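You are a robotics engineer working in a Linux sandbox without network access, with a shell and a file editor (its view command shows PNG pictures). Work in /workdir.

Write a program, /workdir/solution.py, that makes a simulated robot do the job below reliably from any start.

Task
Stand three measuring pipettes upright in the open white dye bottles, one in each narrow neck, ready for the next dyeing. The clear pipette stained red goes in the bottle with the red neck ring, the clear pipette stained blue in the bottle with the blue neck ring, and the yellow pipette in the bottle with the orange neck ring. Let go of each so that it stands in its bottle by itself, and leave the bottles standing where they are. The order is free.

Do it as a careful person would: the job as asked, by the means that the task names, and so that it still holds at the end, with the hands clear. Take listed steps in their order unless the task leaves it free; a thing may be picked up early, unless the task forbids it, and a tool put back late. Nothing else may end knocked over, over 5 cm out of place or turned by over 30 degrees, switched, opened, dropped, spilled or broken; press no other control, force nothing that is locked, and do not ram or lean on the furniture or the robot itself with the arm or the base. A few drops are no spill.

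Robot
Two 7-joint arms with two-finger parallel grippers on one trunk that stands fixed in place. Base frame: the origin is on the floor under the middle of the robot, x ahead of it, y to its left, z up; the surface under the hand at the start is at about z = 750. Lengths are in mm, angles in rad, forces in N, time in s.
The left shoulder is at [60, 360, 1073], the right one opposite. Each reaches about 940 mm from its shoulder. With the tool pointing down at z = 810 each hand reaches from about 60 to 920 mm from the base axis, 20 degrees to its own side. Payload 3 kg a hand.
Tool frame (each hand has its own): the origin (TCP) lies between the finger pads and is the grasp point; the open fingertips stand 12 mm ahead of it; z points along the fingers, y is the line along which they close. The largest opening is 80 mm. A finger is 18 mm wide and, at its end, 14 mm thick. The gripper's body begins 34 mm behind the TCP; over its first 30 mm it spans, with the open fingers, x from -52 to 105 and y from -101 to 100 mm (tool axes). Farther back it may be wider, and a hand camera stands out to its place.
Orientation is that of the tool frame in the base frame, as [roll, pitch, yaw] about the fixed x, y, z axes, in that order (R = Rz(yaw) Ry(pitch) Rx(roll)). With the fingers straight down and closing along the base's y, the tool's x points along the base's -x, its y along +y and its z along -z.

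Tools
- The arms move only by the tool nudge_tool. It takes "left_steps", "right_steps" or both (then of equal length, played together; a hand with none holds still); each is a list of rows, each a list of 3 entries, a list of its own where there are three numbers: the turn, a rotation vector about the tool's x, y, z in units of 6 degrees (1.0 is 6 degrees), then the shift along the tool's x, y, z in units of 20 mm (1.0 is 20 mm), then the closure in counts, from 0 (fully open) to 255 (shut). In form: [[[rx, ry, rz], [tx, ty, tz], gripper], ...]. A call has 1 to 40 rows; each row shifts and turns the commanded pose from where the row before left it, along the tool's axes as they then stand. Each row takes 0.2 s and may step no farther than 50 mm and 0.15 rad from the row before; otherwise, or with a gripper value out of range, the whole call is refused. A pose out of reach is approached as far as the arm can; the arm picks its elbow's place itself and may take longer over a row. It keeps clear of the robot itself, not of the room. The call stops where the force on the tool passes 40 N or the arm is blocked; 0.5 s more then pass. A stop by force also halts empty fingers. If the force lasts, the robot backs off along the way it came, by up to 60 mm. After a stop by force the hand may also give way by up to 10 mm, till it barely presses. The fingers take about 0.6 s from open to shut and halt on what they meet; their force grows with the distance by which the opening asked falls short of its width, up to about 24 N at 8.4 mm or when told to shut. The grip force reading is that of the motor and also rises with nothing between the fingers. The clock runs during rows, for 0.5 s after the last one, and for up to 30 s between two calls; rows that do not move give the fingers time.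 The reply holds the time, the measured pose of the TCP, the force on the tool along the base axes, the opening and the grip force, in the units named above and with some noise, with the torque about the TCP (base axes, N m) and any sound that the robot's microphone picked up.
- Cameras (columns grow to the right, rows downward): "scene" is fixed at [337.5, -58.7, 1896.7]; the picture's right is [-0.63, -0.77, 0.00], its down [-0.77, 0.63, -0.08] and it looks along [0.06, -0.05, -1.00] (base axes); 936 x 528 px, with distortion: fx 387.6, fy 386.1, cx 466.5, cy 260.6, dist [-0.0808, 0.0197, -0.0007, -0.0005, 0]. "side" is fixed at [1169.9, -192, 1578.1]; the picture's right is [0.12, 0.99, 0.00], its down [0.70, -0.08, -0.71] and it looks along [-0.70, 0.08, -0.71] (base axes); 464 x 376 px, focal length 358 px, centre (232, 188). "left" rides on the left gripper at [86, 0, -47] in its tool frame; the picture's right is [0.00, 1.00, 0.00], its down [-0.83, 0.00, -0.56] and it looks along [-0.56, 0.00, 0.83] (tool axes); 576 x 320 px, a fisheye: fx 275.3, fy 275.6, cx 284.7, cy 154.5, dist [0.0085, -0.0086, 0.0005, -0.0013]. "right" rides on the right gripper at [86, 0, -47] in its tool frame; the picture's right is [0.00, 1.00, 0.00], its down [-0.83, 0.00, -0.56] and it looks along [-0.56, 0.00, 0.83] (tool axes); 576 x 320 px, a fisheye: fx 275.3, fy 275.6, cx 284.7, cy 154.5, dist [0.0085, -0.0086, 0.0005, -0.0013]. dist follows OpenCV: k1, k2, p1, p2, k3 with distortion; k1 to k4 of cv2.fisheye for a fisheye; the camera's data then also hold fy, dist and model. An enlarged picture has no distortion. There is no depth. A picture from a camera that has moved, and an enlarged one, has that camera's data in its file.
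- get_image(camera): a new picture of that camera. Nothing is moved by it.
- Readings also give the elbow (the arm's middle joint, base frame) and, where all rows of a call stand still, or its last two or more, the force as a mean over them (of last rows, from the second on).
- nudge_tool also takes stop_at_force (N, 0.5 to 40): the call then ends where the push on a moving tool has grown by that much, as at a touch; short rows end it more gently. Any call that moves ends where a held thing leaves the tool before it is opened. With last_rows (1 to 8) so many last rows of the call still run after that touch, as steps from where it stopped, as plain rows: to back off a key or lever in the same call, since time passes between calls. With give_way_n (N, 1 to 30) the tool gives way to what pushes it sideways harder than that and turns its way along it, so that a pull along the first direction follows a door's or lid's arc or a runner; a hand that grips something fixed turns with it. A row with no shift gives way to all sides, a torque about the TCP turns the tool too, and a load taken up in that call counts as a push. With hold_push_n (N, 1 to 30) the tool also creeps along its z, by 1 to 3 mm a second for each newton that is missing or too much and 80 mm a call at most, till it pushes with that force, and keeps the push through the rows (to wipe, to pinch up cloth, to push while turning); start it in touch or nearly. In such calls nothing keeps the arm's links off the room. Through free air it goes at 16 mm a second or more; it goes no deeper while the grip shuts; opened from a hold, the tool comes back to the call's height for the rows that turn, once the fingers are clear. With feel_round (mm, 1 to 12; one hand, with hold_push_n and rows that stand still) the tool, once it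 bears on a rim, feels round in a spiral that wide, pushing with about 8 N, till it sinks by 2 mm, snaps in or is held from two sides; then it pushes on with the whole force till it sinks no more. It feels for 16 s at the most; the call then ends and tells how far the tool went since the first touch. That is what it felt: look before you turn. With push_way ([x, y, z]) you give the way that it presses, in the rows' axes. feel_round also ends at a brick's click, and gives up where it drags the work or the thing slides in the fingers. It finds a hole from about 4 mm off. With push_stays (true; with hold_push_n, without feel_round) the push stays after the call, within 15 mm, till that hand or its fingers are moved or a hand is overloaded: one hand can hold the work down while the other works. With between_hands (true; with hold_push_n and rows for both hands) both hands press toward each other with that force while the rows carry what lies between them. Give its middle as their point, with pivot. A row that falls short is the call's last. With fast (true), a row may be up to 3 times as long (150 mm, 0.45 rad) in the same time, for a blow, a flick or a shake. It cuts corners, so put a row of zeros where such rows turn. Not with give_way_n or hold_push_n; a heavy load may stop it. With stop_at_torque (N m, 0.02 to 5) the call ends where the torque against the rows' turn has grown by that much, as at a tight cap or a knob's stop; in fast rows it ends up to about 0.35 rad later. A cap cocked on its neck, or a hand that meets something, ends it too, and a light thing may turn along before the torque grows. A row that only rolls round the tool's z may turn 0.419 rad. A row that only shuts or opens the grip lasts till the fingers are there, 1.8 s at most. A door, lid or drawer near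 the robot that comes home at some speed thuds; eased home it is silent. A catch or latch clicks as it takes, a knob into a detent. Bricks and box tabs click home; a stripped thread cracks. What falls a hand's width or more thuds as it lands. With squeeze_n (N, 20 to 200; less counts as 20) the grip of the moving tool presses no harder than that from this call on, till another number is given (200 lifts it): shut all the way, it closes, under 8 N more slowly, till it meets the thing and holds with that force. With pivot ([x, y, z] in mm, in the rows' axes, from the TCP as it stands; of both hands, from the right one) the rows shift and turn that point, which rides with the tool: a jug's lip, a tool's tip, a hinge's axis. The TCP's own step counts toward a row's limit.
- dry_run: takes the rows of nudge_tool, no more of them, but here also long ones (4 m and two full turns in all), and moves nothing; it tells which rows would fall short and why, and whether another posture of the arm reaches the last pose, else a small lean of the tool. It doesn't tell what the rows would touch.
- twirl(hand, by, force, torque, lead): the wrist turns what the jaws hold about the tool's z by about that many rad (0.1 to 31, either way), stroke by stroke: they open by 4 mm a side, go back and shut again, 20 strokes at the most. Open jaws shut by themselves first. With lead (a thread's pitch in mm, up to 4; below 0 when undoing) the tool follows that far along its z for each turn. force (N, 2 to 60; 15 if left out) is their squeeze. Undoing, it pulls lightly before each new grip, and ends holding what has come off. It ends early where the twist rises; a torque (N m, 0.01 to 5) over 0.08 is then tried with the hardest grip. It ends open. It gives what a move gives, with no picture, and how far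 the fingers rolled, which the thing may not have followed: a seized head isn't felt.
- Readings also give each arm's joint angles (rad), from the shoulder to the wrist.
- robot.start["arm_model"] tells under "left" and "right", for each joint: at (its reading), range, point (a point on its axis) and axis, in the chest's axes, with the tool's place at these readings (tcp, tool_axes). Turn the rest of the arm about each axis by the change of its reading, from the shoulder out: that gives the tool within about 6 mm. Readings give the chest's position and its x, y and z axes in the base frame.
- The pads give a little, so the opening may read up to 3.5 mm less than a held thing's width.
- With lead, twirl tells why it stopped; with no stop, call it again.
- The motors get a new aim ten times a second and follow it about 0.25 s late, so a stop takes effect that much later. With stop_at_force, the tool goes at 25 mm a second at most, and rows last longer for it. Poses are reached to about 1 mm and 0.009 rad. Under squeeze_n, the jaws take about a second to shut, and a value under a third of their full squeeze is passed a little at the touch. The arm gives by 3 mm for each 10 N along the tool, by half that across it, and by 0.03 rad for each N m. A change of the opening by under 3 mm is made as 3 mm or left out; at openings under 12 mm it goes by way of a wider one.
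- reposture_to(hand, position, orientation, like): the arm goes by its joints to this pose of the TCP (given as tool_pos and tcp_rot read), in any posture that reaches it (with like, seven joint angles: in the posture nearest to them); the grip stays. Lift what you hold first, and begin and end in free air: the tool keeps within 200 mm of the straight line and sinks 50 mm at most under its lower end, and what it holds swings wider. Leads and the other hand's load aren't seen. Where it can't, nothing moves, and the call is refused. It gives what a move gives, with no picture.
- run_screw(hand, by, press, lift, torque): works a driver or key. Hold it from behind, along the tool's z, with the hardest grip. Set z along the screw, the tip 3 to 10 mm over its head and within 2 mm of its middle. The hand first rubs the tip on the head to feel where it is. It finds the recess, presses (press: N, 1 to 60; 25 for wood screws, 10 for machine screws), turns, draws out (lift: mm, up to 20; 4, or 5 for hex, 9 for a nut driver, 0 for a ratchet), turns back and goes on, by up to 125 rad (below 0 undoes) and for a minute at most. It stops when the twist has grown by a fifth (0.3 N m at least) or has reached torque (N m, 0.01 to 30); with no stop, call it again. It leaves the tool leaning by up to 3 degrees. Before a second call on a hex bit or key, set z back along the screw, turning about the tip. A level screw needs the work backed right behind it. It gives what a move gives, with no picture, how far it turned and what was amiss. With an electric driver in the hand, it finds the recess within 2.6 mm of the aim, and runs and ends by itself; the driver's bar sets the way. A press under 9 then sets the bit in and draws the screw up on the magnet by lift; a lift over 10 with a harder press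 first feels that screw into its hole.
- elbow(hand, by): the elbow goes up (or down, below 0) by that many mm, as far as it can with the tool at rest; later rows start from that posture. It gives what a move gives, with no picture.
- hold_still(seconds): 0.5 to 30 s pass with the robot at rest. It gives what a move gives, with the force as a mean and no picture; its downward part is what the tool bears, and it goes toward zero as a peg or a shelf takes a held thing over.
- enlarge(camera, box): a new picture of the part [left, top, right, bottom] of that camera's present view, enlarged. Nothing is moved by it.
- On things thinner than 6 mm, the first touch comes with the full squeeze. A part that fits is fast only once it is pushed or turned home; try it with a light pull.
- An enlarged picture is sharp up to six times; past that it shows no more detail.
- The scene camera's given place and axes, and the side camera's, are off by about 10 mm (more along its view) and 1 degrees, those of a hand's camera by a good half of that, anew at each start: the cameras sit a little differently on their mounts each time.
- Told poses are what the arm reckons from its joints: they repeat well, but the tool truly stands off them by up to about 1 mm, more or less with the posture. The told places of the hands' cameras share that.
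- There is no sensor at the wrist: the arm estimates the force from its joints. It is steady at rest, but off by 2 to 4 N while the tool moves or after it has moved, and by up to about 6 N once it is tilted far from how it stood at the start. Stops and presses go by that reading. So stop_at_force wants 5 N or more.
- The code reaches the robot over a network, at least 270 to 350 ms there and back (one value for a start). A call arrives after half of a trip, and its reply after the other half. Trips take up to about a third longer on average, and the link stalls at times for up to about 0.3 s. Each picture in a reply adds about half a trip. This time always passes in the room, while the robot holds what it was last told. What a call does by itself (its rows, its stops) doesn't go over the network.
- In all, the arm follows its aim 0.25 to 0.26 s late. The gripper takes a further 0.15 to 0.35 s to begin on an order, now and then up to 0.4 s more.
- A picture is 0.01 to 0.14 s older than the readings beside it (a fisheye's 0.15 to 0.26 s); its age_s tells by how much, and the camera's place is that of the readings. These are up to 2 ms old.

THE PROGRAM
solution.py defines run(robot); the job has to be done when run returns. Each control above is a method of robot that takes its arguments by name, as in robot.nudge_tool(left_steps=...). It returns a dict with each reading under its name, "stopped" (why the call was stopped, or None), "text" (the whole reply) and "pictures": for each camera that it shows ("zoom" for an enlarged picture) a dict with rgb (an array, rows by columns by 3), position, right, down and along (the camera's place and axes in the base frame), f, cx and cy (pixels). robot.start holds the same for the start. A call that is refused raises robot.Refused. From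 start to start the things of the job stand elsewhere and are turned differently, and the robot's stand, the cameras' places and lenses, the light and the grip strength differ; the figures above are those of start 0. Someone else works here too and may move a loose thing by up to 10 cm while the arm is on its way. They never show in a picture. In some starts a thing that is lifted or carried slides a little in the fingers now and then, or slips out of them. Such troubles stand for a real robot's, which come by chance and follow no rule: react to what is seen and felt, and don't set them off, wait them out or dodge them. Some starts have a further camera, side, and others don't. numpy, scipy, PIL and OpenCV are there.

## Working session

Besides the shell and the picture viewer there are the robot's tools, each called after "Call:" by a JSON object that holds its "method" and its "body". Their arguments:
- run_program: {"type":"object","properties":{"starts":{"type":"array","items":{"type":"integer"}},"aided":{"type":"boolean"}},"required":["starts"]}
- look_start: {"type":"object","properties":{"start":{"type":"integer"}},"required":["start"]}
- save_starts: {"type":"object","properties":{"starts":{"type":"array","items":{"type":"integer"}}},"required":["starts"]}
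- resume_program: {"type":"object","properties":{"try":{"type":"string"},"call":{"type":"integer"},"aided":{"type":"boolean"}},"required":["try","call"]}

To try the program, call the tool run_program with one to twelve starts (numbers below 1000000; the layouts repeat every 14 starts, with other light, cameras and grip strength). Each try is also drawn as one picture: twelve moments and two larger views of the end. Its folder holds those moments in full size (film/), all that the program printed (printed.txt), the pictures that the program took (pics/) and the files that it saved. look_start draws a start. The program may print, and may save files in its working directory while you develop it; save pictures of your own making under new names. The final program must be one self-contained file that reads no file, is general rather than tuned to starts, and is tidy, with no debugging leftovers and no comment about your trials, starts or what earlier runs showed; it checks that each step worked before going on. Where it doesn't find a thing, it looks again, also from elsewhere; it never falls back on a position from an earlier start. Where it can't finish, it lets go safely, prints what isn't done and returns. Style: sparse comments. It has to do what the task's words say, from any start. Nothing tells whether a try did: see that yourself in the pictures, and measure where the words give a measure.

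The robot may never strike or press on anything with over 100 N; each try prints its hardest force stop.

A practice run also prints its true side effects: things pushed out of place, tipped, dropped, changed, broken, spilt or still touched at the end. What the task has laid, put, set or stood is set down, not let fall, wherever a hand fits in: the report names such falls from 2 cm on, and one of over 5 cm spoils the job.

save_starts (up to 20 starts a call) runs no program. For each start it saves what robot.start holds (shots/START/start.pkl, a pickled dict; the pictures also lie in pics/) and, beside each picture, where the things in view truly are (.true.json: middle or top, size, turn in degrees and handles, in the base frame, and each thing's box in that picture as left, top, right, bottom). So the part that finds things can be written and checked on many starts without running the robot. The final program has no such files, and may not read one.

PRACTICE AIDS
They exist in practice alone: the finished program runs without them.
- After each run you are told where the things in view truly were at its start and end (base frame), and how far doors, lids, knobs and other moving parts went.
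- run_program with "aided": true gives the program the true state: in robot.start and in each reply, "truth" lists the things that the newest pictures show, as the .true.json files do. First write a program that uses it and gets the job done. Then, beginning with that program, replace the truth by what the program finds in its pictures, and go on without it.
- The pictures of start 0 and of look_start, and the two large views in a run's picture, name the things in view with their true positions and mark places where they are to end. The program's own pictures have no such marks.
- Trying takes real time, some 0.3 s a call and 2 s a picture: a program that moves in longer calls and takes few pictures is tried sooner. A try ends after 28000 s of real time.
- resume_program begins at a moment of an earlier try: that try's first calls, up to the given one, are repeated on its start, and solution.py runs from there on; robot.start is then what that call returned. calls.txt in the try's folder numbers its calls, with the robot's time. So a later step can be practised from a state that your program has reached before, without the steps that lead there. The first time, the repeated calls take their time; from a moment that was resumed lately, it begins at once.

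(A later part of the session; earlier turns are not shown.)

Call:
{"method": "run_program", "body": {"starts": [490,491,492,493,494,495,496]}}

```text
start 490: the program ran to its end; ended at 526 s after 187 calls; force stops 0; side effects: none; picture: runs/038_start490/film.png
truly, at the start (base frame, mm): red-stained pipette middle [707.0, -148.0, 801.0], turned 154.0 degrees; dye bottle middle [390.0, -50.0, 808.0], turned 90.0 degrees; blue-stained pipette middle [822.0, -335.0, 800.0], turned 93.0 degrees; dye bottle middle [340.0, -200.0, 808.0], turned 90.0 degrees; yellow pipette middle [316.0, 149.0, 755.0], turned 173.0 degrees; dye bottle middle [370.0, 70.0, 808.0], turned 90.0 degrees; orange-dotted dough ball middle [555.0, -330.0, 774.0], turned 90.0 degrees; plastic bowl middle [485.0, 150.0, 777.0], turned 90.0 degrees; spray bottle trigger middle [372.0, 482.0, 975.0], turned to -0.0 degrees (shut 0.0, open 20.0); lid middle [320.0, 350.0, 861.0], turned 84.0 degrees; split dough ball middle [621.0, -269.0, 774.0], turned 90.0 degrees; scrap of dried leaf middle [358.0, -368.0, 752.0], turned 90.0 degrees; plastic bowl middle [510.0, -460.0, 780.0], turned 90.0 degrees; orange-flecked dough ball middle [575.0, -418.0, 774.0], turned 90.0 degrees; green pipette middle [587.0, 168.0, 755.0], turned 101.0 degrees; plastic bowl middle [475.0, 305.0, 777.0], turned 90.0 degrees
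truly, at the end (base frame, mm): red-stained pipette middle [392.0, -50.0, 828.0], turned -80.0 degrees; dye bottle middle [390.0, -50.0, 808.0], turned 90.0 degrees; blue-stained pipette middle [338.0, -200.0, 830.0], turned 22.0 degrees; dye bottle middle [340.0, -200.0, 808.0], turned 90.0 degrees; yellow pipette middle [370.0, 70.0, 828.0], turned -81.0 degrees; dye bottle middle [370.0, 70.0, 808.0], turned 90.0 degrees; spray bottle trigger middle [372.0, 482.0, 975.0], turned to -0.0 degrees (shut 0.0, open 20.0); spray bottle middle [340.0, 500.0, 885.0], turned 150.0 degrees; lid middle [320.0, 350.0, 861.0], turned 84.0 degrees
truly, parts that move: spray bottle trigger turns from 0 (shut) to 20 (open) degrees: -0 at the start, -0 to -0 on the way, -0 at the end; red-stained pipette bulb slides from 0 (shut) to 6 (open) mm: -0 at the start, -0 to 6.1 on the way, -0 at the end; blue-stained pipette bulb slides from 0 (shut) to 6 (open) mm: -0 at the start, -0 to 6.1 on the way, -0 at the end; yellow pipette bulb slides from 0 (shut) to 6 (open) mm: -0 at the start, -0 to 6.1 on the way, -0 at the end; green pipette bulb slides from 0 (shut) to 6 (open) mm: -0 at the start, -0 to -0 on the way, -0 at the end

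start 491: the program ran to its end; ended at 521 s after 186 calls; force stops 0; side effects: none; picture: runs/038_start491/film.png
truly, at the start (base frame, mm): red-stained pipette middle [807.0, 2.0, 801.0], turned 154.0 degrees; dye bottle middle [490.0, 100.0, 808.0], turned 90.0 degrees; blue-stained pipette middle [922.0, -185.0, 800.0], turned 93.0 degrees; dye bottle middle [440.0, -50.0, 808.0], turned 90.0 degrees; yellow pipette middle [649.0, 183.0, 755.0], turned 4.0 degrees; dye bottle middle [470.0, 220.0, 808.0], turned 90.0 degrees; plastic bowl middle [585.0, 300.0, 777.0], turned 90.0 degrees; green pipette middle [687.0, 318.0, 755.0], turned 101.0 degrees; orange-dotted dough ball middle [655.0, -180.0, 774.0], turned 90.0 degrees; lid middle [420.0, 500.0, 861.0], turned 84.0 degrees; plastic bowl middle [575.0, 455.0, 777.0], turned 90.0 degrees; lid middle [460.0, 390.0, 758.0], turned 90.0 degrees; split dough ball middle [721.0, -119.0, 774.0], turned 90.0 degrees; plastic bowl middle [610.0, -310.0, 780.0], turned 90.0 degrees; orange-flecked dough ball middle [675.0, -268.0, 774.0], turned 90.0 degrees; scrap of dried leaf middle [458.0, -218.0, 752.0], turned 90.0 degrees
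truly, at the end (base frame, mm): red-stained pipette middle [490.0, 100.0, 828.0], turned -136.0 degrees; dye bottle middle [490.0, 100.0, 808.0], turned 90.0 degrees; blue-stained pipette middle [439.0, -49.0, 831.0], turned -8.0 degrees; dye bottle middle [440.0, -50.0, 808.0], turned 90.0 degrees; yellow pipette middle [471.0, 226.0, 827.0], turned -99.0 degrees; dye bottle middle [470.0, 220.0, 808.0], turned 90.0 degrees; spray bottle trigger middle [471.0, 632.0, 975.0], turned to -0.0 degrees (shut 0.0, open 20.0); lid middle [420.0, 500.0, 861.0], turned 84.0 degrees; spray bottle middle [440.0, 650.0, 885.0], turned 150.0 degrees; unopened bag of flour middle [415.0, -690.0, 834.0], turned 82.0 degrees; dye bottle middle [420.0, 500.0, 808.0], turned 84.0 degrees
truly, parts that move: yellow pipette bulb slides from 0 (shut) to 6 (open) mm: -0 at the start, -0 to 6 on the way, -0 at the end; red-stained pipette bulb slides from 0 (shut) to 6 (open) mm: -0 at the start, -0 to 6 on the way, -0 at the end; green pipette bulb slides from 0 (shut) to 6 (open) mm: -0 at the start, -0 to -0 on the way, -0 at the end; blue-stained pipette bulb slides from 0 (shut) to 6 (open) mm: -0 at the start, -0 to 3.1 on the way, -0 at the end; spray bottle trigger turns from 0 (shut) to 20 (open) degrees: -0 at the start, -0 to -0 on the way, -0 at the end; kitchen scale tare button slides from 0 (shut) to 2 (open) mm: -0 at the start, -0 to -0 on the way, -0 at the end

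start 492: the program ran to its end; ended at 557 s after 188 calls; force stops 0; side effects: none; picture: runs/038_start492/film.png
truly, at the start (base frame, mm): red-stained pipette middle [757.0, 1.0, 801.0], turned 154.0 degrees; dye bottle middle [440.0, 100.0, 808.0], turned 90.0 degrees; blue-stained pipette middle [872.0, -186.0, 800.0], turned 93.0 degrees; dye bottle middle [390.0, -50.0, 808.0], turned 90.0 degrees; yellow pipette middle [579.0, 212.0, 755.0], turned -177.0 degrees; dye bottle middle [420.0, 220.0, 808.0], turned 90.0 degrees; lid middle [370.0, 500.0, 861.0], turned 84.0 degrees; spray bottle trigger middle [422.0, 632.0, 975.0], turned to -0.0 degrees (shut 0.0, open 20.0); orange-dotted dough ball middle [605.0, -180.0, 774.0], turned 90.0 degrees; plastic bowl middle [535.0, 300.0, 777.0], turned 90.0 degrees; split dough ball middle [671.0, -119.0, 774.0], turned 90.0 degrees; orange-flecked dough ball middle [625.0, -268.0, 774.0], turned 90.0 degrees; plastic bowl middle [560.0, -310.0, 780.0], turned 90.0 degrees; lid middle [410.0, 390.0, 758.0], turned 90.0 degrees; plastic bowl middle [525.0, 455.0, 777.0], turned 90.0 degrees; blue-patched dough ball middle [672.0, -251.0, 775.0], turned 90.0 degrees
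truly, at the end (base frame, mm): red-stained pipette middle [441.0, 103.0, 828.0], turned 91.0 degrees; dye bottle middle [440.0, 100.0, 808.0], turned 90.0 degrees; blue-stained pipette middle [388.0, -47.0, 830.0], turned -34.0 degrees; dye bottle middle [390.0, -50.0, 808.0], turned 90.0 degrees; yellow pipette middle [422.0, 217.0, 828.0], turned -69.0 degrees; dye bottle middle [420.0, 220.0, 808.0], turned 90.0 degrees; spray bottle trigger middle [422.0, 632.0, 975.0], turned to -0.0 degrees (shut 0.0, open 20.0); lid middle [370.0, 500.0, 861.0], turned 84.0 degrees; spray bottle middle [390.0, 650.0, 885.0], turned 150.0 degrees; unopened bag of flour middle [365.0, -690.0, 834.0], turned 82.0 degrees; dye bottle middle [370.0, 500.0, 808.0], turned 84.0 degrees
truly, parts that move: spray bottle trigger turns from 0 (shut) to 20 (open) degrees: -0 at the start, -0 to -0 on the way, -0 at the end; yellow pipette bulb slides from 0 (shut) to 6 (open) mm: -0 at the start, -0 to -0 on the way, -0 at the end; red-stained pipette bulb slides from 0 (shut) to 6 (open) mm: -0 at the start, -0 to 6 on the way, -0 at the end; blue-stained pipette bulb slides from 0 (shut) to 6 (open) mm: -0 at the start, -0 to 6 on the way, -0 at the end; green pipette bulb slides from 0 (shut) to 6 (open) mm: -0 at the start, -0 to -0 on the way, -0 at the end

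start 493: the program ran to its end; ended at 599 s after 205 calls; force stops 0; side effects: none; picture: runs/038_start493/film.png
truly, at the start (base frame, mm): red-stained pipette middle [757.0, 2.0, 801.0], turned 154.0 degrees; dye bottle middle [440.0, 100.0, 808.0], turned 90.0 degrees; blue-stained pipette middle [872.0, -185.0, 800.0], turned 93.0 degrees; dye bottle middle [390.0, -50.0, 808.0], turned 90.0 degrees; yellow pipette middle [343.0, 158.0, 755.0], turned -62.0 degrees; dye bottle middle [420.0, 220.0, 808.0], turned 90.0 degrees; orange-dotted dough ball middle [605.0, -180.0, 774.0], turned 90.0 degrees; split dough ball middle [671.0, -119.0, 774.0], turned 90.0 degrees; orange-flecked dough ball middle [625.0, -268.0, 774.0], turned 90.0 degrees; blue-patched dough ball middle [672.0, -251.0, 775.0], turned 90.0 degrees; plastic bowl middle [560.0, -310.0, 780.0], turned 90.0 degrees; plastic bowl middle [535.0, 300.0, 777.0], turned 90.0 degrees; orange and pink dough ball middle [771.0, -80.0, 775.0], turned 90.0 degrees; spray bottle trigger middle [421.0, 632.0, 975.0], turned to -0.0 degrees (shut 0.0, open 20.0); scrap of dried leaf middle [408.0, -218.0, 752.0], turned 90.0 degrees; dented dough ball middle [630.0, -379.0, 776.0], turned 90.0 degrees
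truly, at the end (base frame, mm): red-stained pipette middle [441.0, 101.0, 828.0], turned -82.0 degrees; dye bottle middle [440.0, 100.0, 808.0], turned 90.0 degrees; blue-stained pipette middle [394.0, -48.0, 832.0], turned -141.0 degrees; dye bottle middle [390.0, -50.0, 808.0], turned 90.0 degrees; yellow pipette middle [420.0, 221.0, 828.0], turned -40.0 degrees; dye bottle middle [420.0, 220.0, 808.0], turned 90.0 degrees; spray bottle trigger middle [421.0, 632.0, 975.0], turned to -0.0 degrees (shut 0.0, open 20.0); lid middle [370.0, 500.0, 861.0], turned 84.0 degrees; spray bottle middle [390.0, 650.0, 885.0], turned 150.0 degrees; dye bottle middle [370.0, 500.0, 808.0], turned 84.0 degrees; unopened bag of flour middle [365.0, -690.0, 834.0], turned 82.0 degrees
truly, parts that move: spray bottle trigger turns from 0 (shut) to 20 (open) degrees: -0 at the start, -0 to -0 on the way, -0 at the end; red-stained pipette bulb slides from 0 (shut) to 6 (open) mm: -0 at the start, -0 to 6 on the way, -0 at the end; blue-stained pipette bulb slides from 0 (shut) to 6 (open) mm: -0 at the start, -0 to 3.5 on the way, -0 at the end; yellow pipette bulb slides from 0 (shut) to 6 (open) mm: -0 at the start, -0 to 0.1 on the way, -0 at the end; green pipette bulb slides from 0 (shut) to 6 (open) mm: -0 at the start, -0 to -0 on the way, -0 at the end

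start 494: the program ran to its end; ended at 540 s after 190 calls; force stops 0; side effects: none; picture: runs/038_start494/film.png
truly, at the start (base frame, mm): red-stained pipette middle [757.0, 2.0, 801.0], turned 154.0 degrees; dye bottle middle [440.0, 100.0, 808.0], turned 90.0 degrees; blue-stained pipette middle [872.0, -185.0, 800.0], turned 93.0 degrees; dye bottle middle [390.0, -50.0, 808.0], turned 90.0 degrees; yellow pipette middle [581.0, 192.0, 755.0], turned -169.0 degrees; dye bottle middle [420.0, 220.0, 808.0], turned 90.0 degrees; orange-flecked dough ball middle [625.0, -268.0, 774.0], turned 90.0 degrees; plastic bowl middle [560.0, -310.0, 780.0], turned 90.0 degrees; blue-patched dough ball middle [672.0, -251.0, 775.0], turned 90.0 degrees; orange-dotted dough ball middle [605.0, -180.0, 774.0], turned 90.0 degrees; dented dough ball middle [630.0, -379.0, 776.0], turned 90.0 degrees; split dough ball middle [671.0, -119.0, 774.0], turned 90.0 degrees; blue-striped dough ball middle [776.0, -290.0, 775.0], turned 90.0 degrees; flat-sided dough ball middle [647.0, -435.0, 773.0], turned 90.0 degrees; plain dough ball middle [705.0, -432.0, 775.0], turned 90.0 degrees; speckled dough ball middle [820.0, -236.0, 775.0], turned 90.0 degrees
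truly, at the end (base frame, mm): red-stained pipette middle [442.0, 100.0, 828.0], turned -96.0 degrees; dye bottle middle [440.0, 100.0, 808.0], turned 90.0 degrees; blue-stained pipette middle [389.0, -50.0, 832.0], turned 13.0 degrees; dye bottle middle [390.0, -50.0, 808.0], turned 90.0 degrees; yellow pipette middle [420.0, 222.0, 828.0], turned -120.0 degrees; dye bottle middle [420.0, 220.0, 808.0], turned 90.0 degrees; spray bottle trigger middle [421.0, 632.0, 975.0], turned to -0.0 degrees (shut 0.0, open 20.0); lid middle [370.0, 500.0, 861.0], turned 84.0 degrees; spray bottle middle [390.0, 650.0, 885.0], turned 150.0 degrees; unopened bag of flour middle [365.0, -690.0, 834.0], turned 82.0 degrees; dye bottle middle [370.0, 500.0, 808.0], turned 84.0 degrees
truly, parts that move: spray bottle trigger turns from 0 (shut) to 20 (open) degrees: -0 at the start, -0 to -0 on the way, -0 at the end; red-stained pipette bulb slides from 0 (shut) to 6 (open) mm: -0 at the start, -0 to 6 on the way, -0 at the end; blue-stained pipette bulb slides from 0 (shut) to 6 (open) mm: -0 at the start, -0 to 3.1 on the way, -0 at the end; yellow pipette bulb slides from 0 (shut) to 6 (open) mm: -0 at the start, -0 to 6 on the way, -0 at the end; green pipette bulb slides from 0 (shut) to 6 (open) mm: -0 at the start, -0 to -0 on the way, -0 at the end

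start 495: the program ran to its end; ended at 578 s after 204 calls; force stops 0; side effects: none; picture: runs/038_start495/film.png
truly, at the start (base frame, mm): red-stained pipette middle [707.0, -48.0, 801.0], turned 154.0 degrees; dye bottle middle [390.0, 50.0, 808.0], turned 90.0 degrees; blue-stained pipette middle [822.0, -235.0, 800.0], turned 93.0 degrees; dye bottle middle [340.0, -100.0, 808.0], turned 90.0 degrees; yellow pipette middle [315.0, 48.0, 755.0], turned -92.0 degrees; dye bottle middle [370.0, 170.0, 808.0], turned 90.0 degrees; plastic bowl middle [485.0, 250.0, 777.0], turned 90.0 degrees; green pipette middle [587.0, 268.0, 755.0], turned 101.0 degrees; plastic bowl middle [475.0, 405.0, 777.0], turned 90.0 degrees; lid middle [320.0, 450.0, 861.0], turned 84.0 degrees; lid middle [360.0, 340.0, 758.0], turned 90.0 degrees; orange-dotted dough ball middle [555.0, -230.0, 774.0], turned 90.0 degrees; plastic bowl middle [510.0, -360.0, 780.0], turned 90.0 degrees; orange-flecked dough ball middle [575.0, -318.0, 774.0], turned 90.0 degrees; lid middle [300.0, 310.0, 758.0], turned 90.0 degrees; spray bottle trigger middle [372.0, 582.0, 975.0], turned to -0.0 degrees (shut 0.0, open 20.0)
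truly, at the end (base frame, mm): red-stained pipette middle [391.0, 54.0, 828.0], turned 65.0 degrees; dye bottle middle [390.0, 50.0, 808.0], turned 90.0 degrees; blue-stained pipette middle [337.0, -98.0, 830.0], turned 17.0 degrees; dye bottle middle [340.0, -100.0, 808.0], turned 90.0 degrees; yellow pipette middle [374.0, 174.0, 827.0], turned -149.0 degrees; dye bottle middle [370.0, 170.0, 808.0], turned 90.0 degrees; spray bottle trigger middle [372.0, 582.0, 975.0], turned to -0.0 degrees (shut 0.0, open 20.0); lid middle [320.0, 450.0, 861.0], turned 84.0 degrees; spray bottle middle [340.0, 600.0, 885.0], turned 150.0 degrees
truly, parts that move: spray bottle trigger turns from 0 (shut) to 20 (open) degrees: -0 at the start, -0 to -0 on the way, -0 at the end; green pipette bulb slides from 0 (shut) to 6 (open) mm: -0 at the start, -0 to -0 on the way, -0 at the end; red-stained pipette bulb slides from 0 (shut) to 6 (open) mm: -0 at the start, -0 to 6 on the way, -0 at the end; yellow pipette bulb slides from 0 (shut) to 6 (open) mm: -0 at the start, -0 to 6 on the way, -0 at the end; blue-stained pipette bulb slides from 0 (shut) to 6 (open) mm: -0 at the start, -0 to 6 on the way, -0 at the end

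start 496: the program ran to its end; ended at 537 s after 184 calls; force stops 0; side effects: none; picture: runs/038_start496/film.png
truly, at the start (base frame, mm): red-stained pipette middle [757.0, 51.0, 801.0], turned 154.0 degrees; dye bottle middle [440.0, 150.0, 808.0], turned 90.0 degrees; blue-stained pipette middle [872.0, -136.0, 800.0], turned 93.0 degrees; dye bottle middle [390.0, 0.0, 808.0], turned 90.0 degrees; yellow pipette middle [365.0, 161.0, 755.0], turned 111.0 degrees; dye bottle middle [420.0, 270.0, 808.0], turned 90.0 degrees; plastic bowl middle [560.0, -260.0, 780.0], turned 90.0 degrees; orange-dotted dough ball middle [605.0, -130.0, 774.0], turned 90.0 degrees; orange-flecked dough ball middle [625.0, -218.0, 774.0], turned 90.0 degrees; plastic bowl middle [535.0, 350.0, 777.0], turned 90.0 degrees; scrap of dried leaf middle [408.0, -168.0, 752.0], turned 90.0 degrees; blue-patched dough ball middle [672.0, -201.0, 775.0], turned 90.0 degrees; dark dried chickpea middle [401.0, -271.0, 754.0], turned 90.0 degrees; split dough ball middle [671.0, -69.0, 774.0], turned 90.0 degrees; dented dough ball middle [630.0, -329.0, 776.0], turned 90.0 degrees; lid middle [370.0, 550.0, 861.0], turned 84.0 degrees
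truly, at the end (base frame, mm): red-stained pipette middle [442.0, 151.0, 828.0], turned -8.0 degrees; dye bottle middle [440.0, 150.0, 808.0], turned 90.0 degrees; blue-stained pipette middle [389.0, 4.0, 831.0], turned -55.0 degrees; dye bottle middle [390.0, 0.0, 808.0], turned 90.0 degrees; yellow pipette middle [421.0, 271.0, 828.0], turned -108.0 degrees; dye bottle middle [420.0, 270.0, 808.0], turned 90.0 degrees; spray bottle trigger middle [422.0, 682.0, 975.0], turned to -0.0 degrees (shut 0.0, open 20.0); lid middle [370.0, 550.0, 861.0], turned 84.0 degrees; spray bottle middle [390.0, 700.0, 885.0], turned 150.0 degrees; unopened bag of flour middle [365.0, -640.0, 834.0], turned 82.0 degrees; dye bottle middle [370.0, 550.0, 808.0], turned 84.0 degrees
truly, parts that move: yellow pipette bulb slides from 0 (shut) to 6 (open) mm: -0 at the start, -0 to 6 on the way, -0 at the end; spray bottle trigger turns from 0 (shut) to 20 (open) degrees: -0 at the start, -0 to -0 on the way, -0 at the end; red-stained pipette bulb slides from 0 (shut) to 6 (open) mm: -0 at the start, -0 to 6 on the way, -0 at the end; blue-stained pipette bulb slides from 0 (shut) to 6 (open) mm: -0 at the start, -0 to 6 on the way, -0 at the end; green pipette bulb slides from 0 (shut) to 6 (open) mm: -0 at the start, -0 to -0 on the way, -0 at the end; kitchen scale tare button slides from 0 (shut) to 2 (open) mm: -0 at the start, -0 to -0 on the way, -0 at the end
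```

```bash
cd /workdir && for d in runs/038_*; do echo "== $d"; cat $d/printed.txt; done
```

```text
== runs/038_start490
== runs/038_start491
== runs/038_start492
== runs/038_start493
== runs/038_start494
== runs/038_start495
== runs/038_start496
```

Call:
{"method": "run_program", "body": {"starts": [497,498,499,500,501,502,503]}}

```text
start 497: the program ran to its end; ended at 581 s after 208 calls; force stops 0; side effects: none; picture: runs/039_start497/film.png
truly, at the start (base frame, mm): red-stained pipette middle [757.0, 2.0, 801.0], turned 154.0 degrees; dye bottle middle [440.0, 100.0, 808.0], turned 90.0 degrees; blue-stained pipette middle [872.0, -185.0, 800.0], turned 93.0 degrees; dye bottle middle [390.0, -50.0, 808.0], turned 90.0 degrees; yellow pipette middle [711.0, 247.0, 755.0], turned 95.0 degrees; dye bottle middle [420.0, 220.0, 808.0], turned 90.0 degrees; orange-dotted dough ball middle [605.0, -180.0, 774.0], turned 90.0 degrees; split dough ball middle [671.0, -119.0, 774.0], turned 90.0 degrees; plastic bowl middle [535.0, 300.0, 777.0], turned 90.0 degrees; blue-patched dough ball middle [672.0, -251.0, 775.0], turned 90.0 degrees; orange-flecked dough ball middle [625.0, -268.0, 774.0], turned 90.0 degrees; orange and pink dough ball middle [771.0, -80.0, 775.0], turned 90.0 degrees; green pipette middle [637.0, 318.0, 755.0], turned 101.0 degrees; plastic bowl middle [560.0, -310.0, 780.0], turned 90.0 degrees; all-blue dough ball middle [824.0, -182.0, 775.0], turned 90.0 degrees; blue-striped dough ball middle [776.0, -290.0, 775.0], turned 90.0 degrees
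truly, at the end (base frame, mm): red-stained pipette middle [440.0, 103.0, 828.0], turned 167.0 degrees; dye bottle middle [440.0, 100.0, 808.0], turned 90.0 degrees; blue-stained pipette middle [389.0, -50.0, 831.0], turned 27.0 degrees; dye bottle middle [390.0, -50.0, 808.0], turned 90.0 degrees; yellow pipette middle [419.0, 222.0, 828.0], turned -102.0 degrees; dye bottle middle [420.0, 220.0, 808.0], turned 90.0 degrees; spray bottle trigger middle [421.0, 632.0, 975.0], turned to -0.0 degrees (shut 0.0, open 20.0); lid middle [370.0, 500.0, 861.0], turned 84.0 degrees; spray bottle middle [390.0, 650.0, 885.0], turned 150.0 degrees; unopened bag of flour middle [365.0, -690.0, 834.0], turned 82.0 degrees; dye bottle middle [370.0, 500.0, 808.0], turned 84.0 degrees
truly, parts that move: spray bottle trigger turns from 0 (shut) to 20 (open) degrees: -0 at the start, -0 to -0 on the way, -0 at the end; red-stained pipette bulb slides from 0 (shut) to 6 (open) mm: -0 at the start, -0 to 6 on the way, -0 at the end; blue-stained pipette bulb slides from 0 (shut) to 6 (open) mm: -0 at the start, -0 to 3.2 on the way, -0 at the end; yellow pipette bulb slides from 0 (shut) to 6 (open) mm: -0 at the start, -0 to 6 on the way, -0 at the end; green pipette bulb slides from 0 (shut) to 6 (open) mm: -0 at the start, -0 to -0 on the way, -0 at the end

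start 498: the program ran to its end; ended at 576 s after 199 calls; force stops 0; side effects: none; picture: runs/039_start498/film.png
truly, at the start (base frame, mm): red-stained pipette middle [707.0, 2.0, 801.0], turned 154.0 degrees; dye bottle middle [390.0, 100.0, 808.0], turned 90.0 degrees; blue-stained pipette middle [822.0, -185.0, 800.0], turned 93.0 degrees; dye bottle middle [340.0, -50.0, 808.0], turned 90.0 degrees; yellow pipette middle [562.0, 187.0, 755.0], turned 173.0 degrees; dye bottle middle [370.0, 220.0, 808.0], turned 90.0 degrees; plastic bowl middle [485.0, 300.0, 777.0], turned 90.0 degrees; green pipette middle [587.0, 318.0, 755.0], turned 101.0 degrees; lid middle [360.0, 390.0, 758.0], turned 90.0 degrees; plastic bowl middle [475.0, 455.0, 777.0], turned 90.0 degrees; wet dough lump middle [696.0, 81.0, 763.0]; lid middle [300.0, 360.0, 758.0], turned 90.0 degrees; blue-patched dough ball middle [622.0, -251.0, 775.0], turned 90.0 degrees; lid middle [320.0, 500.0, 861.0], turned 84.0 degrees; split dough ball middle [621.0, -119.0, 774.0], turned 90.0 degrees; blue-striped dough ball middle [726.0, -290.0, 775.0], turned 90.0 degrees
truly, at the end (base frame, mm): red-stained pipette middle [390.0, 101.0, 828.0], turned -172.0 degrees; dye bottle middle [390.0, 100.0, 808.0], turned 90.0 degrees; blue-stained pipette middle [344.0, -50.0, 830.0], turned 162.0 degrees; dye bottle middle [340.0, -50.0, 808.0], turned 90.0 degrees; yellow pipette middle [368.0, 222.0, 827.0], turned -27.0 degrees; dye bottle middle [370.0, 220.0, 808.0], turned 90.0 degrees; spray bottle trigger middle [371.0, 632.0, 975.0], turned to -0.0 degrees (shut 0.0, open 20.0); lid middle [320.0, 500.0, 861.0], turned 84.0 degrees; spray bottle middle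 [340.0, 650.0, 885.0], turned 150.0 degrees; dye bottle middle [320.0, 500.0, 808.0], turned 84.0 degrees
truly, parts that move: spray bottle trigger turns from 0 (shut) to 20 (open) degrees: -0 at the start, -0 to -0 on the way, -0 at the end; yellow pipette bulb slides from 0 (shut) to 6 (open) mm: -0 at the start, -0 to -0 on the way, -0 at the end; green pipette bulb slides from 0 (shut) to 6 (open) mm: -0 at the start, -0 to -0 on the way, -0 at the end; red-stained pipette bulb slides from 0 (shut) to 6 (open) mm: -0 at the start, -0 to 6 on the way, -0 at the end; blue-stained pipette bulb slides from 0 (shut) to 6 (open) mm: -0 at the start, -0 to 6 on the way, -0 at the end

start 499: the program ran to its end; ended at 531 s after 188 calls; force stops 0; side effects: none; picture: runs/039_start499/film.png
truly, at the start (base frame, mm): red-stained pipette middle [707.0, 2.0, 801.0], turned 154.0 degrees; dye bottle middle [390.0, 100.0, 808.0], turned 90.0 degrees; blue-stained pipette middle [822.0, -185.0, 800.0], turned 93.0 degrees; dye bottle middle [340.0, -50.0, 808.0], turned 90.0 degrees; yellow pipette middle [312.0, 117.0, 755.0], turned -79.0 degrees; dye bottle middle [370.0, 220.0, 808.0], turned 90.0 degrees; plastic bowl middle [485.0, 300.0, 777.0], turned 90.0 degrees; spray bottle trigger middle [371.0, 632.0, 975.0], turned to -0.0 degrees (shut 0.0, open 20.0); lid middle [320.0, 500.0, 861.0], turned 84.0 degrees; orange-dotted dough ball middle [555.0, -180.0, 774.0], turned 90.0 degrees; blue-patched dough ball middle [622.0, -251.0, 775.0], turned 90.0 degrees; orange-flecked dough ball middle [575.0, -268.0, 774.0], turned 90.0 degrees; split dough ball middle [621.0, -119.0, 774.0], turned 90.0 degrees; plastic bowl middle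 [510.0, -310.0, 780.0], turned 90.0 degrees; plastic bowl middle [475.0, 455.0, 777.0], turned 90.0 degrees; green pipette middle [587.0, 318.0, 755.0], turned 101.0 degrees
truly, at the end (base frame, mm): red-stained pipette middle [392.0, 104.0, 828.0], turned 59.0 degrees; dye bottle middle [390.0, 100.0, 808.0], turned 90.0 degrees; blue-stained pipette middle [344.0, -51.0, 831.0], turned 157.0 degrees; dye bottle middle [340.0, -50.0, 808.0], turned 90.0 degrees; yellow pipette middle [373.0, 225.0, 827.0], turned -136.0 degrees; dye bottle middle [370.0, 220.0, 808.0], turned 90.0 degrees; spray bottle trigger middle [371.0, 632.0, 975.0], turned to -0.0 degrees (shut 0.0, open 20.0); lid middle [320.0, 500.0, 861.0], turned 84.0 degrees; spray bottle middle [340.0, 650.0, 885.0], turned 150.0 degrees
truly, parts that move: spray bottle trigger turns from 0 (shut) to 20 (open) degrees: -0 at the start, -0 to -0 on the way, -0 at the end; yellow pipette bulb slides from 0 (shut) to 6 (open) mm: -0 at the start, -0 to 6 on the way, -0 at the end; green pipette bulb slides from 0 (shut) to 6 (open) mm: -0 at the start, -0 to -0 on the way, -0 at the end; red-stained pipette bulb slides from 0 (shut) to 6 (open) mm: -0 at the start, -0 to 6 on the way, -0 at the end; blue-stained pipette bulb slides from 0 (shut) to 6 (open) mm: -0 at the start, -0 to 6 on the way, -0 at the end

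start 500: the program ran to its end; ended at 531 s after 192 calls; force stops 0; side effects: none; picture: runs/039_start500/film.png
truly, at the start (base frame, mm): red-stained pipette middle [807.0, 1.0, 801.0], turned 154.0 degrees; dye bottle middle [490.0, 100.0, 808.0], turned 90.0 degrees; blue-stained pipette middle [922.0, -186.0, 800.0], turned 93.0 degrees; dye bottle middle [440.0, -50.0, 808.0], turned 90.0 degrees; yellow pipette middle [654.0, 183.0, 755.0], turned 1.0 degrees; dye bottle middle [470.0, 220.0, 808.0], turned 90.0 degrees; plastic bowl middle [610.0, -310.0, 780.0], turned 90.0 degrees; orange-flecked dough ball middle [675.0, -268.0, 774.0], turned 90.0 degrees; blue-patched dough ball middle [722.0, -251.0, 775.0], turned 90.0 degrees; orange-dotted dough ball middle [655.0, -180.0, 774.0], turned 90.0 degrees; dented dough ball middle [680.0, -379.0, 776.0], turned 90.0 degrees; split dough ball middle [721.0, -119.0, 774.0], turned 90.0 degrees; lid middle [420.0, 500.0, 861.0], turned 84.0 degrees; plastic bowl middle [585.0, 300.0, 777.0], turned 90.0 degrees; flat-sided dough ball middle [696.0, -435.0, 773.0], turned 90.0 degrees; blue-striped dough ball middle [826.0, -291.0, 775.0], turned 90.0 degrees
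truly, at the end (base frame, mm): red-stained pipette middle [493.0, 101.0, 828.0], turned -51.0 degrees; dye bottle middle [490.0, 100.0, 808.0], turned 90.0 degrees; blue-stained pipette middle [438.0, -47.0, 832.0], turned 7.0 degrees; dye bottle middle [440.0, -50.0, 808.0], turned 90.0 degrees; dye bottle middle [470.0, 220.0, 808.0], turned 90.0 degrees; spray bottle trigger middle [472.0, 632.0, 975.0], turned to -0.0 degrees (shut 0.0, open 20.0); lid middle [420.0, 500.0, 861.0], turned 84.0 degrees; spray bottle middle [440.0, 650.0, 885.0], turned 150.0 degrees; dye bottle middle [420.0, 500.0, 808.0], turned 84.0 degrees; unopened bag of flour middle [415.0, -690.0, 834.0], turned 82.0 degrees
truly, parts that move: spray bottle trigger turns from 0 (shut) to 20 (open) degrees: -0 at the start, -0 to -0 on the way, -0 at the end; red-stained pipette bulb slides from 0 (shut) to 6 (open) mm: -0 at the start, -0 to 6 on the way, -0 at the end; blue-stained pipette bulb slides from 0 (shut) to 6 (open) mm: -0 at the start, -0 to 1.7 on the way, -0 at the end; yellow pipette bulb slides from 0 (shut) to 6 (open) mm: -0 at the start, -0 to 6 on the way, -0 at the end; green pipette bulb slides from 0 (shut) to 6 (open) mm: -0 at the start, -0 to -0 on the way, -0 at the end; kitchen scale tare button slides from 0 (shut) to 2 (open) mm: -0 at the start, -0 to -0 on the way, -0 at the end

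start 501: the program ran to its end; ended at 538 s after 189 calls; force stops 0; side effects: none; picture: runs/039_start501/film.png
truly, at the start (base frame, mm): red-stained pipette middle [707.0, 1.0, 801.0], turned 154.0 degrees; dye bottle middle [390.0, 100.0, 808.0], turned 90.0 degrees; blue-stained pipette middle [822.0, -186.0, 800.0], turned 93.0 degrees; dye bottle middle [340.0, -50.0, 808.0], turned 90.0 degrees; yellow pipette middle [503.0, 195.0, 755.0], turned 14.0 degrees; dye bottle middle [370.0, 220.0, 808.0], turned 90.0 degrees; orange-dotted dough ball middle [555.0, -180.0, 774.0], turned 90.0 degrees; split dough ball middle [621.0, -119.0, 774.0], turned 90.0 degrees; plastic bowl middle [485.0, 300.0, 777.0], turned 90.0 degrees; orange-flecked dough ball middle [575.0, -268.0, 774.0], turned 90.0 degrees; blue-patched dough ball middle [622.0, -251.0, 775.0], turned 90.0 degrees; plastic bowl middle [510.0, -310.0, 780.0], turned 90.0 degrees; green pipette middle [587.0, 318.0, 755.0], turned 101.0 degrees; orange and pink dough ball middle [721.0, -81.0, 775.0], turned 90.0 degrees; scrap of dried leaf middle [358.0, -218.0, 752.0], turned 90.0 degrees; dented dough ball middle [580.0, -379.0, 776.0], turned 90.0 degrees
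truly, at the end (base frame, mm): red-stained pipette middle [389.0, 101.0, 828.0], turned -160.0 degrees; dye bottle middle [390.0, 100.0, 808.0], turned 90.0 degrees; blue-stained pipette middle [338.0, -47.0, 830.0], turned -25.0 degrees; dye bottle middle [340.0, -50.0, 808.0], turned 90.0 degrees; yellow pipette middle [374.0, 223.0, 827.0], turned -157.0 degrees; dye bottle middle [370.0, 220.0, 808.0], turned 90.0 degrees; spray bottle trigger middle [372.0, 632.0, 975.0], turned to -0.0 degrees (shut 0.0, open 20.0); lid middle [320.0, 500.0, 861.0], turned 84.0 degrees; spray bottle middle [340.0, 650.0, 885.0], turned 150.0 degrees
truly, parts that move: spray bottle trigger turns from 0 (shut) to 20 (open) degrees: -0 at the start, -0 to -0 on the way, -0 at the end; yellow pipette bulb slides from 0 (shut) to 6 (open) mm: -0 at the start, -0 to 6 on the way, -0 at the end; green pipette bulb slides from 0 (shut) to 6 (open) mm: -0 at the start, -0 to -0 on the way, -0 at the end; red-stained pipette bulb slides from 0 (shut) to 6 (open) mm: -0 at the start, -0 to 6 on the way, -0 at the end; blue-stained pipette bulb slides from 0 (shut) to 6 (open) mm: -0 at the start, -0 to 6 on the way, -0 at the end

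start 502: the program ran to its end; ended at 546 s after 192 calls; force stops 0; side effects: none; picture: runs/039_start502/film.png
truly, at the start (base frame, mm): red-stained pipette middle [757.0, 2.0, 801.0], turned 154.0 degrees; dye bottle middle [440.0, 100.0, 808.0], turned 90.0 degrees; blue-stained pipette middle [872.0, -185.0, 800.0], turned 93.0 degrees; dye bottle middle [390.0, -50.0, 808.0], turned 90.0 degrees; yellow pipette middle [332.0, 179.0, 755.0], turned -82.0 degrees; dye bottle middle [420.0, 220.0, 808.0], turned 90.0 degrees; blue-patched dough ball middle [672.0, -251.0, 775.0], turned 90.0 degrees; orange-dotted dough ball middle [605.0, -180.0, 774.0], turned 90.0 degrees; orange-flecked dough ball middle [625.0, -268.0, 774.0], turned 90.0 degrees; split dough ball middle [671.0, -119.0, 774.0], turned 90.0 degrees; plastic bowl middle [560.0, -310.0, 780.0], turned 90.0 degrees; blue-striped dough ball middle [776.0, -290.0, 775.0], turned 90.0 degrees; dented dough ball middle [630.0, -379.0, 776.0], turned 90.0 degrees; plastic bowl middle [535.0, 300.0, 777.0], turned 90.0 degrees; speckled dough ball middle [820.0, -236.0, 775.0], turned 90.0 degrees; all-blue dough ball middle [824.0, -182.0, 775.0], turned 90.0 degrees
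truly, at the end (base frame, mm): red-stained pipette middle [443.0, 103.0, 828.0], turned 48.0 degrees; dye bottle middle [440.0, 100.0, 808.0], turned 90.0 degrees; blue-stained pipette middle [390.0, -46.0, 830.0], turned -73.0 degrees; dye bottle middle [390.0, -50.0, 808.0], turned 90.0 degrees; yellow pipette middle [422.0, 226.0, 827.0], turned -107.0 degrees; dye bottle middle [420.0, 220.0, 808.0], turned 90.0 degrees; spray bottle trigger middle [421.0, 632.0, 975.0], turned to -0.0 degrees (shut 0.0, open 20.0); lid middle [370.0, 500.0, 861.0], turned 84.0 degrees; spray bottle middle [390.0, 650.0, 885.0], turned 150.0 degrees; unopened bag of flour middle [365.0, -690.0, 834.0], turned 82.0 degrees; dye bottle middle [370.0, 500.0, 808.0], turned 84.0 degrees
truly, parts that move: spray bottle trigger turns from 0 (shut) to 20 (open) degrees: -0 at the start, -0 to -0 on the way, -0 at the end; red-stained pipette bulb slides from 0 (shut) to 6 (open) mm: -0 at the start, -0 to 6.1 on the way, -0 at the end; blue-stained pipette bulb slides from 0 (shut) to 6 (open) mm: -0 at the start, -0 to 6 on the way, -0 at the end; yellow pipette bulb slides from 0 (shut) to 6 (open) mm: -0 at the start, -0 to 6 on the way, -0 at the end; green pipette bulb slides from 0 (shut) to 6 (open) mm: -0 at the start, -0 to -0 on the way, -0 at the end

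start 503: the program ran to its end; ended at 530 s after 186 calls; force stops 0; side effects: none; picture: runs/039_start503/film.png
truly, at the start (base frame, mm): red-stained pipette middle [807.0, 2.0, 801.0], turned 154.0 degrees; dye bottle middle [490.0, 100.0, 808.0], turned 90.0 degrees; blue-stained pipette middle [922.0, -185.0, 800.0], turned 93.0 degrees; dye bottle middle [440.0, -50.0, 808.0], turned 90.0 degrees; yellow pipette middle [736.0, 221.0, 755.0], turned 0.0 degrees; dye bottle middle [470.0, 220.0, 808.0], turned 90.0 degrees; plastic bowl middle [585.0, 300.0, 777.0], turned 90.0 degrees; lid middle [420.0, 500.0, 861.0], turned 84.0 degrees; lid middle [460.0, 390.0, 758.0], turned 90.0 degrees; spray bottle trigger middle [471.0, 632.0, 975.0], turned to -0.0 degrees (shut 0.0, open 20.0); plastic bowl middle [575.0, 455.0, 777.0], turned 90.0 degrees; lid middle [400.0, 360.0, 758.0], turned 90.0 degrees; green pipette middle [687.0, 318.0, 755.0], turned 101.0 degrees; dye bottle middle [420.0, 500.0, 808.0], turned 84.0 degrees; lid middle [400.0, 420.0, 758.0], turned 90.0 degrees; orange-dotted dough ball middle [655.0, -180.0, 774.0], turned 90.0 degrees
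truly, at the end (base frame, mm): red-stained pipette middle [488.0, 101.0, 828.0], turned 28.0 degrees; dye bottle middle [490.0, 100.0, 808.0], turned 90.0 degrees; blue-stained pipette middle [440.0, -48.0, 833.0], turned -27.0 degrees; dye bottle middle [440.0, -50.0, 808.0], turned 90.0 degrees; yellow pipette middle [469.0, 221.0, 828.0], turned -76.0 degrees; dye bottle middle [470.0, 220.0, 808.0], turned 90.0 degrees; spray bottle trigger middle [471.0, 632.0, 975.0], turned to -0.0 degrees (shut 0.0, open 20.0); lid middle [420.0, 500.0, 861.0], turned 84.0 degrees; spray bottle middle [440.0, 650.0, 885.0], turned 150.0 degrees; unopened bag of flour middle [415.0, -690.0, 834.0], turned 82.0 degrees; dye bottle middle [420.0, 500.0, 808.0], turned 84.0 degrees
truly, parts that move: spray bottle trigger turns from 0 (shut) to 20 (open) degrees: -0 at the start, -0 to -0 on the way, -0 at the end; red-stained pipette bulb slides from 0 (shut) to 6 (open) mm: -0 at the start, -0 to 6 on the way, -0 at the end; yellow pipette bulb slides from 0 (shut) to 6 (open) mm: -0 at the start, -0 to 6 on the way, -0 at the end; green pipette bulb slides from 0 (shut) to 6 (open) mm: -0 at the start, -0 to -0 on the way, -0 at the end; blue-stained pipette bulb slides from 0 (shut) to 6 (open) mm: -0 at the start, -0 to 2 on the way, -0 at the end; kitchen scale tare button slides from 0 (shut) to 2 (open) mm: -0 at the start, -0 to -0 on the way, -0 at the end
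```

```bash
cd /workdir && for d in runs/039_*; do echo "== $d"; cat $d/printed.txt; done; cat ends.py; ls runs/039_start500 runs/039_start500/film; python ends.py runs/039_start500; cmp solution.py final_v4.py && echo same
```

```text
== runs/039_off449
== runs/039_start497
== runs/039_start498
== runs/039_start499
== runs/039_start500
== runs/039_start501
== runs/039_start502
== runs/039_start503
import glob,cv2,sys,numpy as np
rows=[]
for d in sys.argv[1:]:
    fs=sorted(glob.glob(d+"/pics/*zoom*.png"))[-6:]
    r=np.hstack([cv2.resize(cv2.imread(f),(220,220),interpolation=cv2.INTER_AREA) for f in fs]); cv2.putText(r,d[-3:],(5,22),0,0.8,(255,255,255),2); rows.append(r)
cv2.imwrite("v/a.png",np.vstack(rows))
runs/039_start500:
calls.txt
film
film.png
pics
printed.txt
solution.py

runs/039_start500/film:
00_0s.png
01_20s.png
02_73s.png
03_94s.png
04_137s.png
05_168s.png
06_210s.png
07_258s.png
08_322s.png
09_386s.png
10_479s.png
11_531s.png
samecat: runs/039_off449/printed.txt: No such file or directory
```

View /workdir/runs/039_start500/film.png

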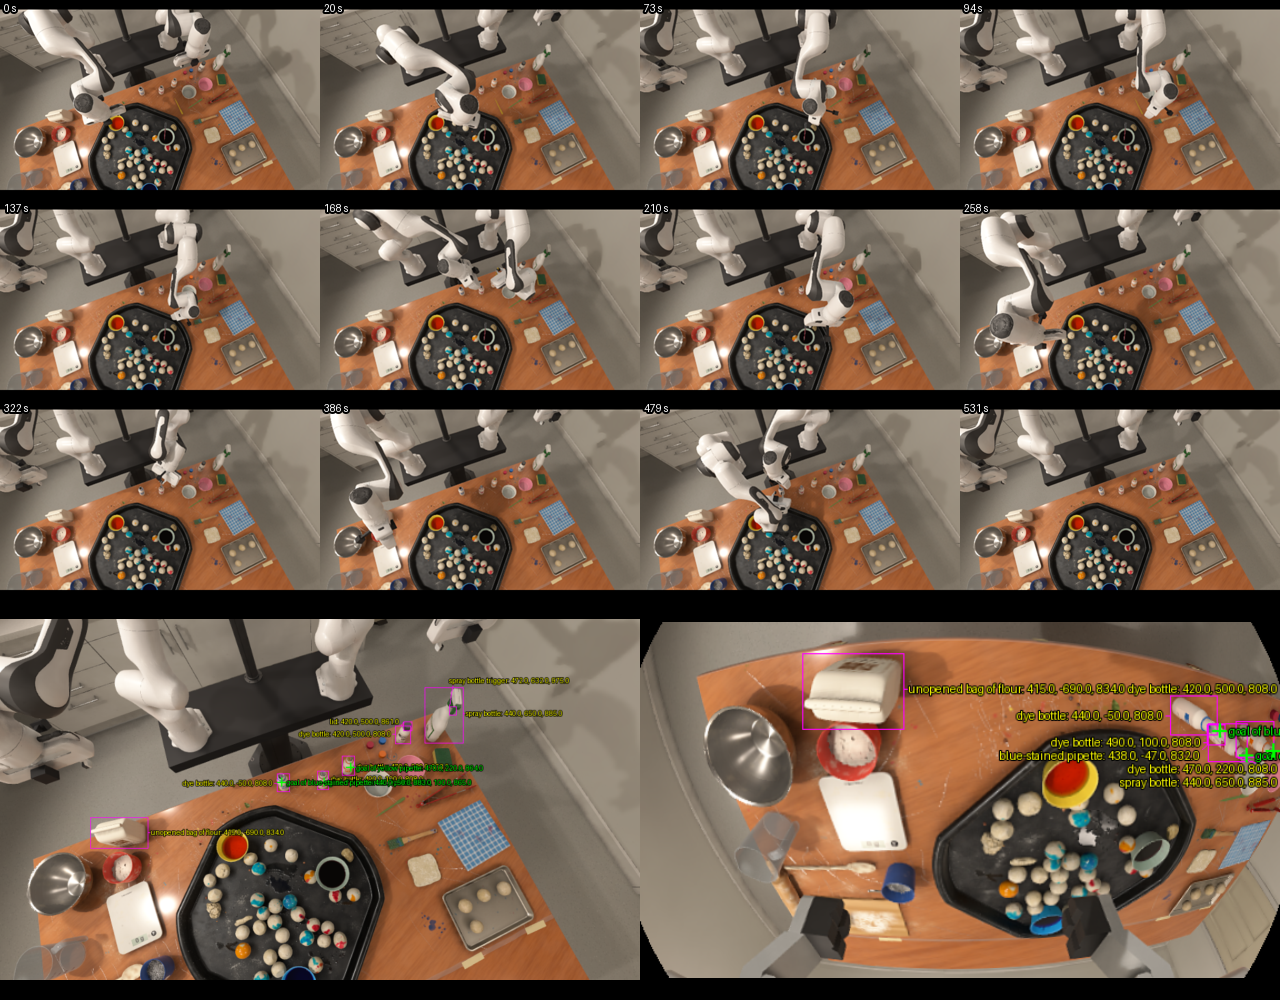

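View /workdir/v/a.png

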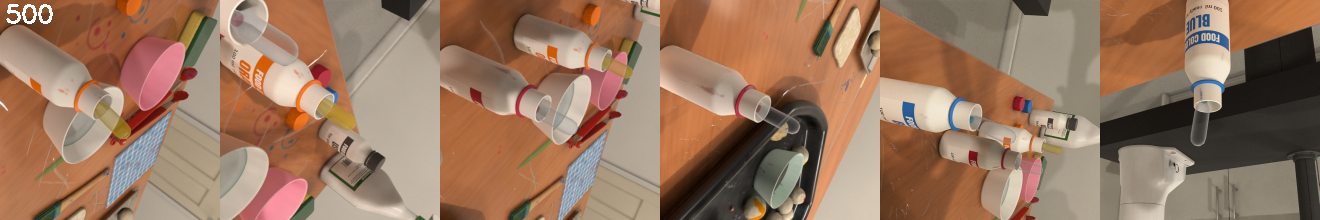

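```bash
cd /workdir && cmp solution.py runs/039_start503/solution.py && echo "same as tested"; grep -n "#" solution.py | head -60; grep -n -i "trial\|layout\|debug\|print(" solution.py; grep -n "^import\|^from" solution.py
```

```text
same as tested
17:# Pipette: radius against the place along its axis, from the tip (-74) to the bulb's end (74).
23:# Bottle: radii, and depths under its rim.
28:# By the pipette's colour: the hues of its stain, and of its bottle's ring, which is orange for the yellow one.
33:# A squeeze on the bulb would squirt out the dye, so these are held by the stem till the tip is in the bottle.
36:# Handling: where the bulb is held, finger openings, the lengths of the short straight moves, and forces.
114:# ---------------------------------------------------------------- the robot's body
263:# Where in the list of an arm's spheres the forearm, the hand and the load begin.
284:# ---------------------------------------------------------------- pictures
286:# Edge fields are kept as 16-bit numbers, with this for full strength.
424:# ---------------------------------------------------------------- calibration
542:# ---------------------------------------------------------------- finding the pipettes
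748:# ---------------------------------------------------------------- finding the bottles
819:# ---------------------------------------------------------------- a pipette in the fingers or in a bottle
859:# ---------------------------------------------------------------- heights from several pictures
951:# ---------------------------------------------------------------- what stands on the table
1042:# ---------------------------------------------------------------- moving and looking
1207:# ---------------------------------------------------------------- choosing grips and poses
1485:# ---------------------------------------------------------------- looking for things
1487:# For the left hand, mirrored for the right: x and y of the spot looked at, azimuth, tilt and spin of the camera.
1674:# ---------------------------------------------------------------- the job
371:    def footprint(self, z):
444:    bounds = view.footprint(level)
805:        bounds = view.footprint(level)
916:    bounds = view.footprint(TABLE)
1859:            print(f"{colour} pipette: {setback}")
1890:            print(f"Not done: the {colour} pipette is not seen standing in its bottle.")
2:import collections
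3:import contextlib
4:import itertools
6:import cv2
7:import numpy as np
8:from scipy import fft
9:from scipy.spatial.transform import Rotation
```

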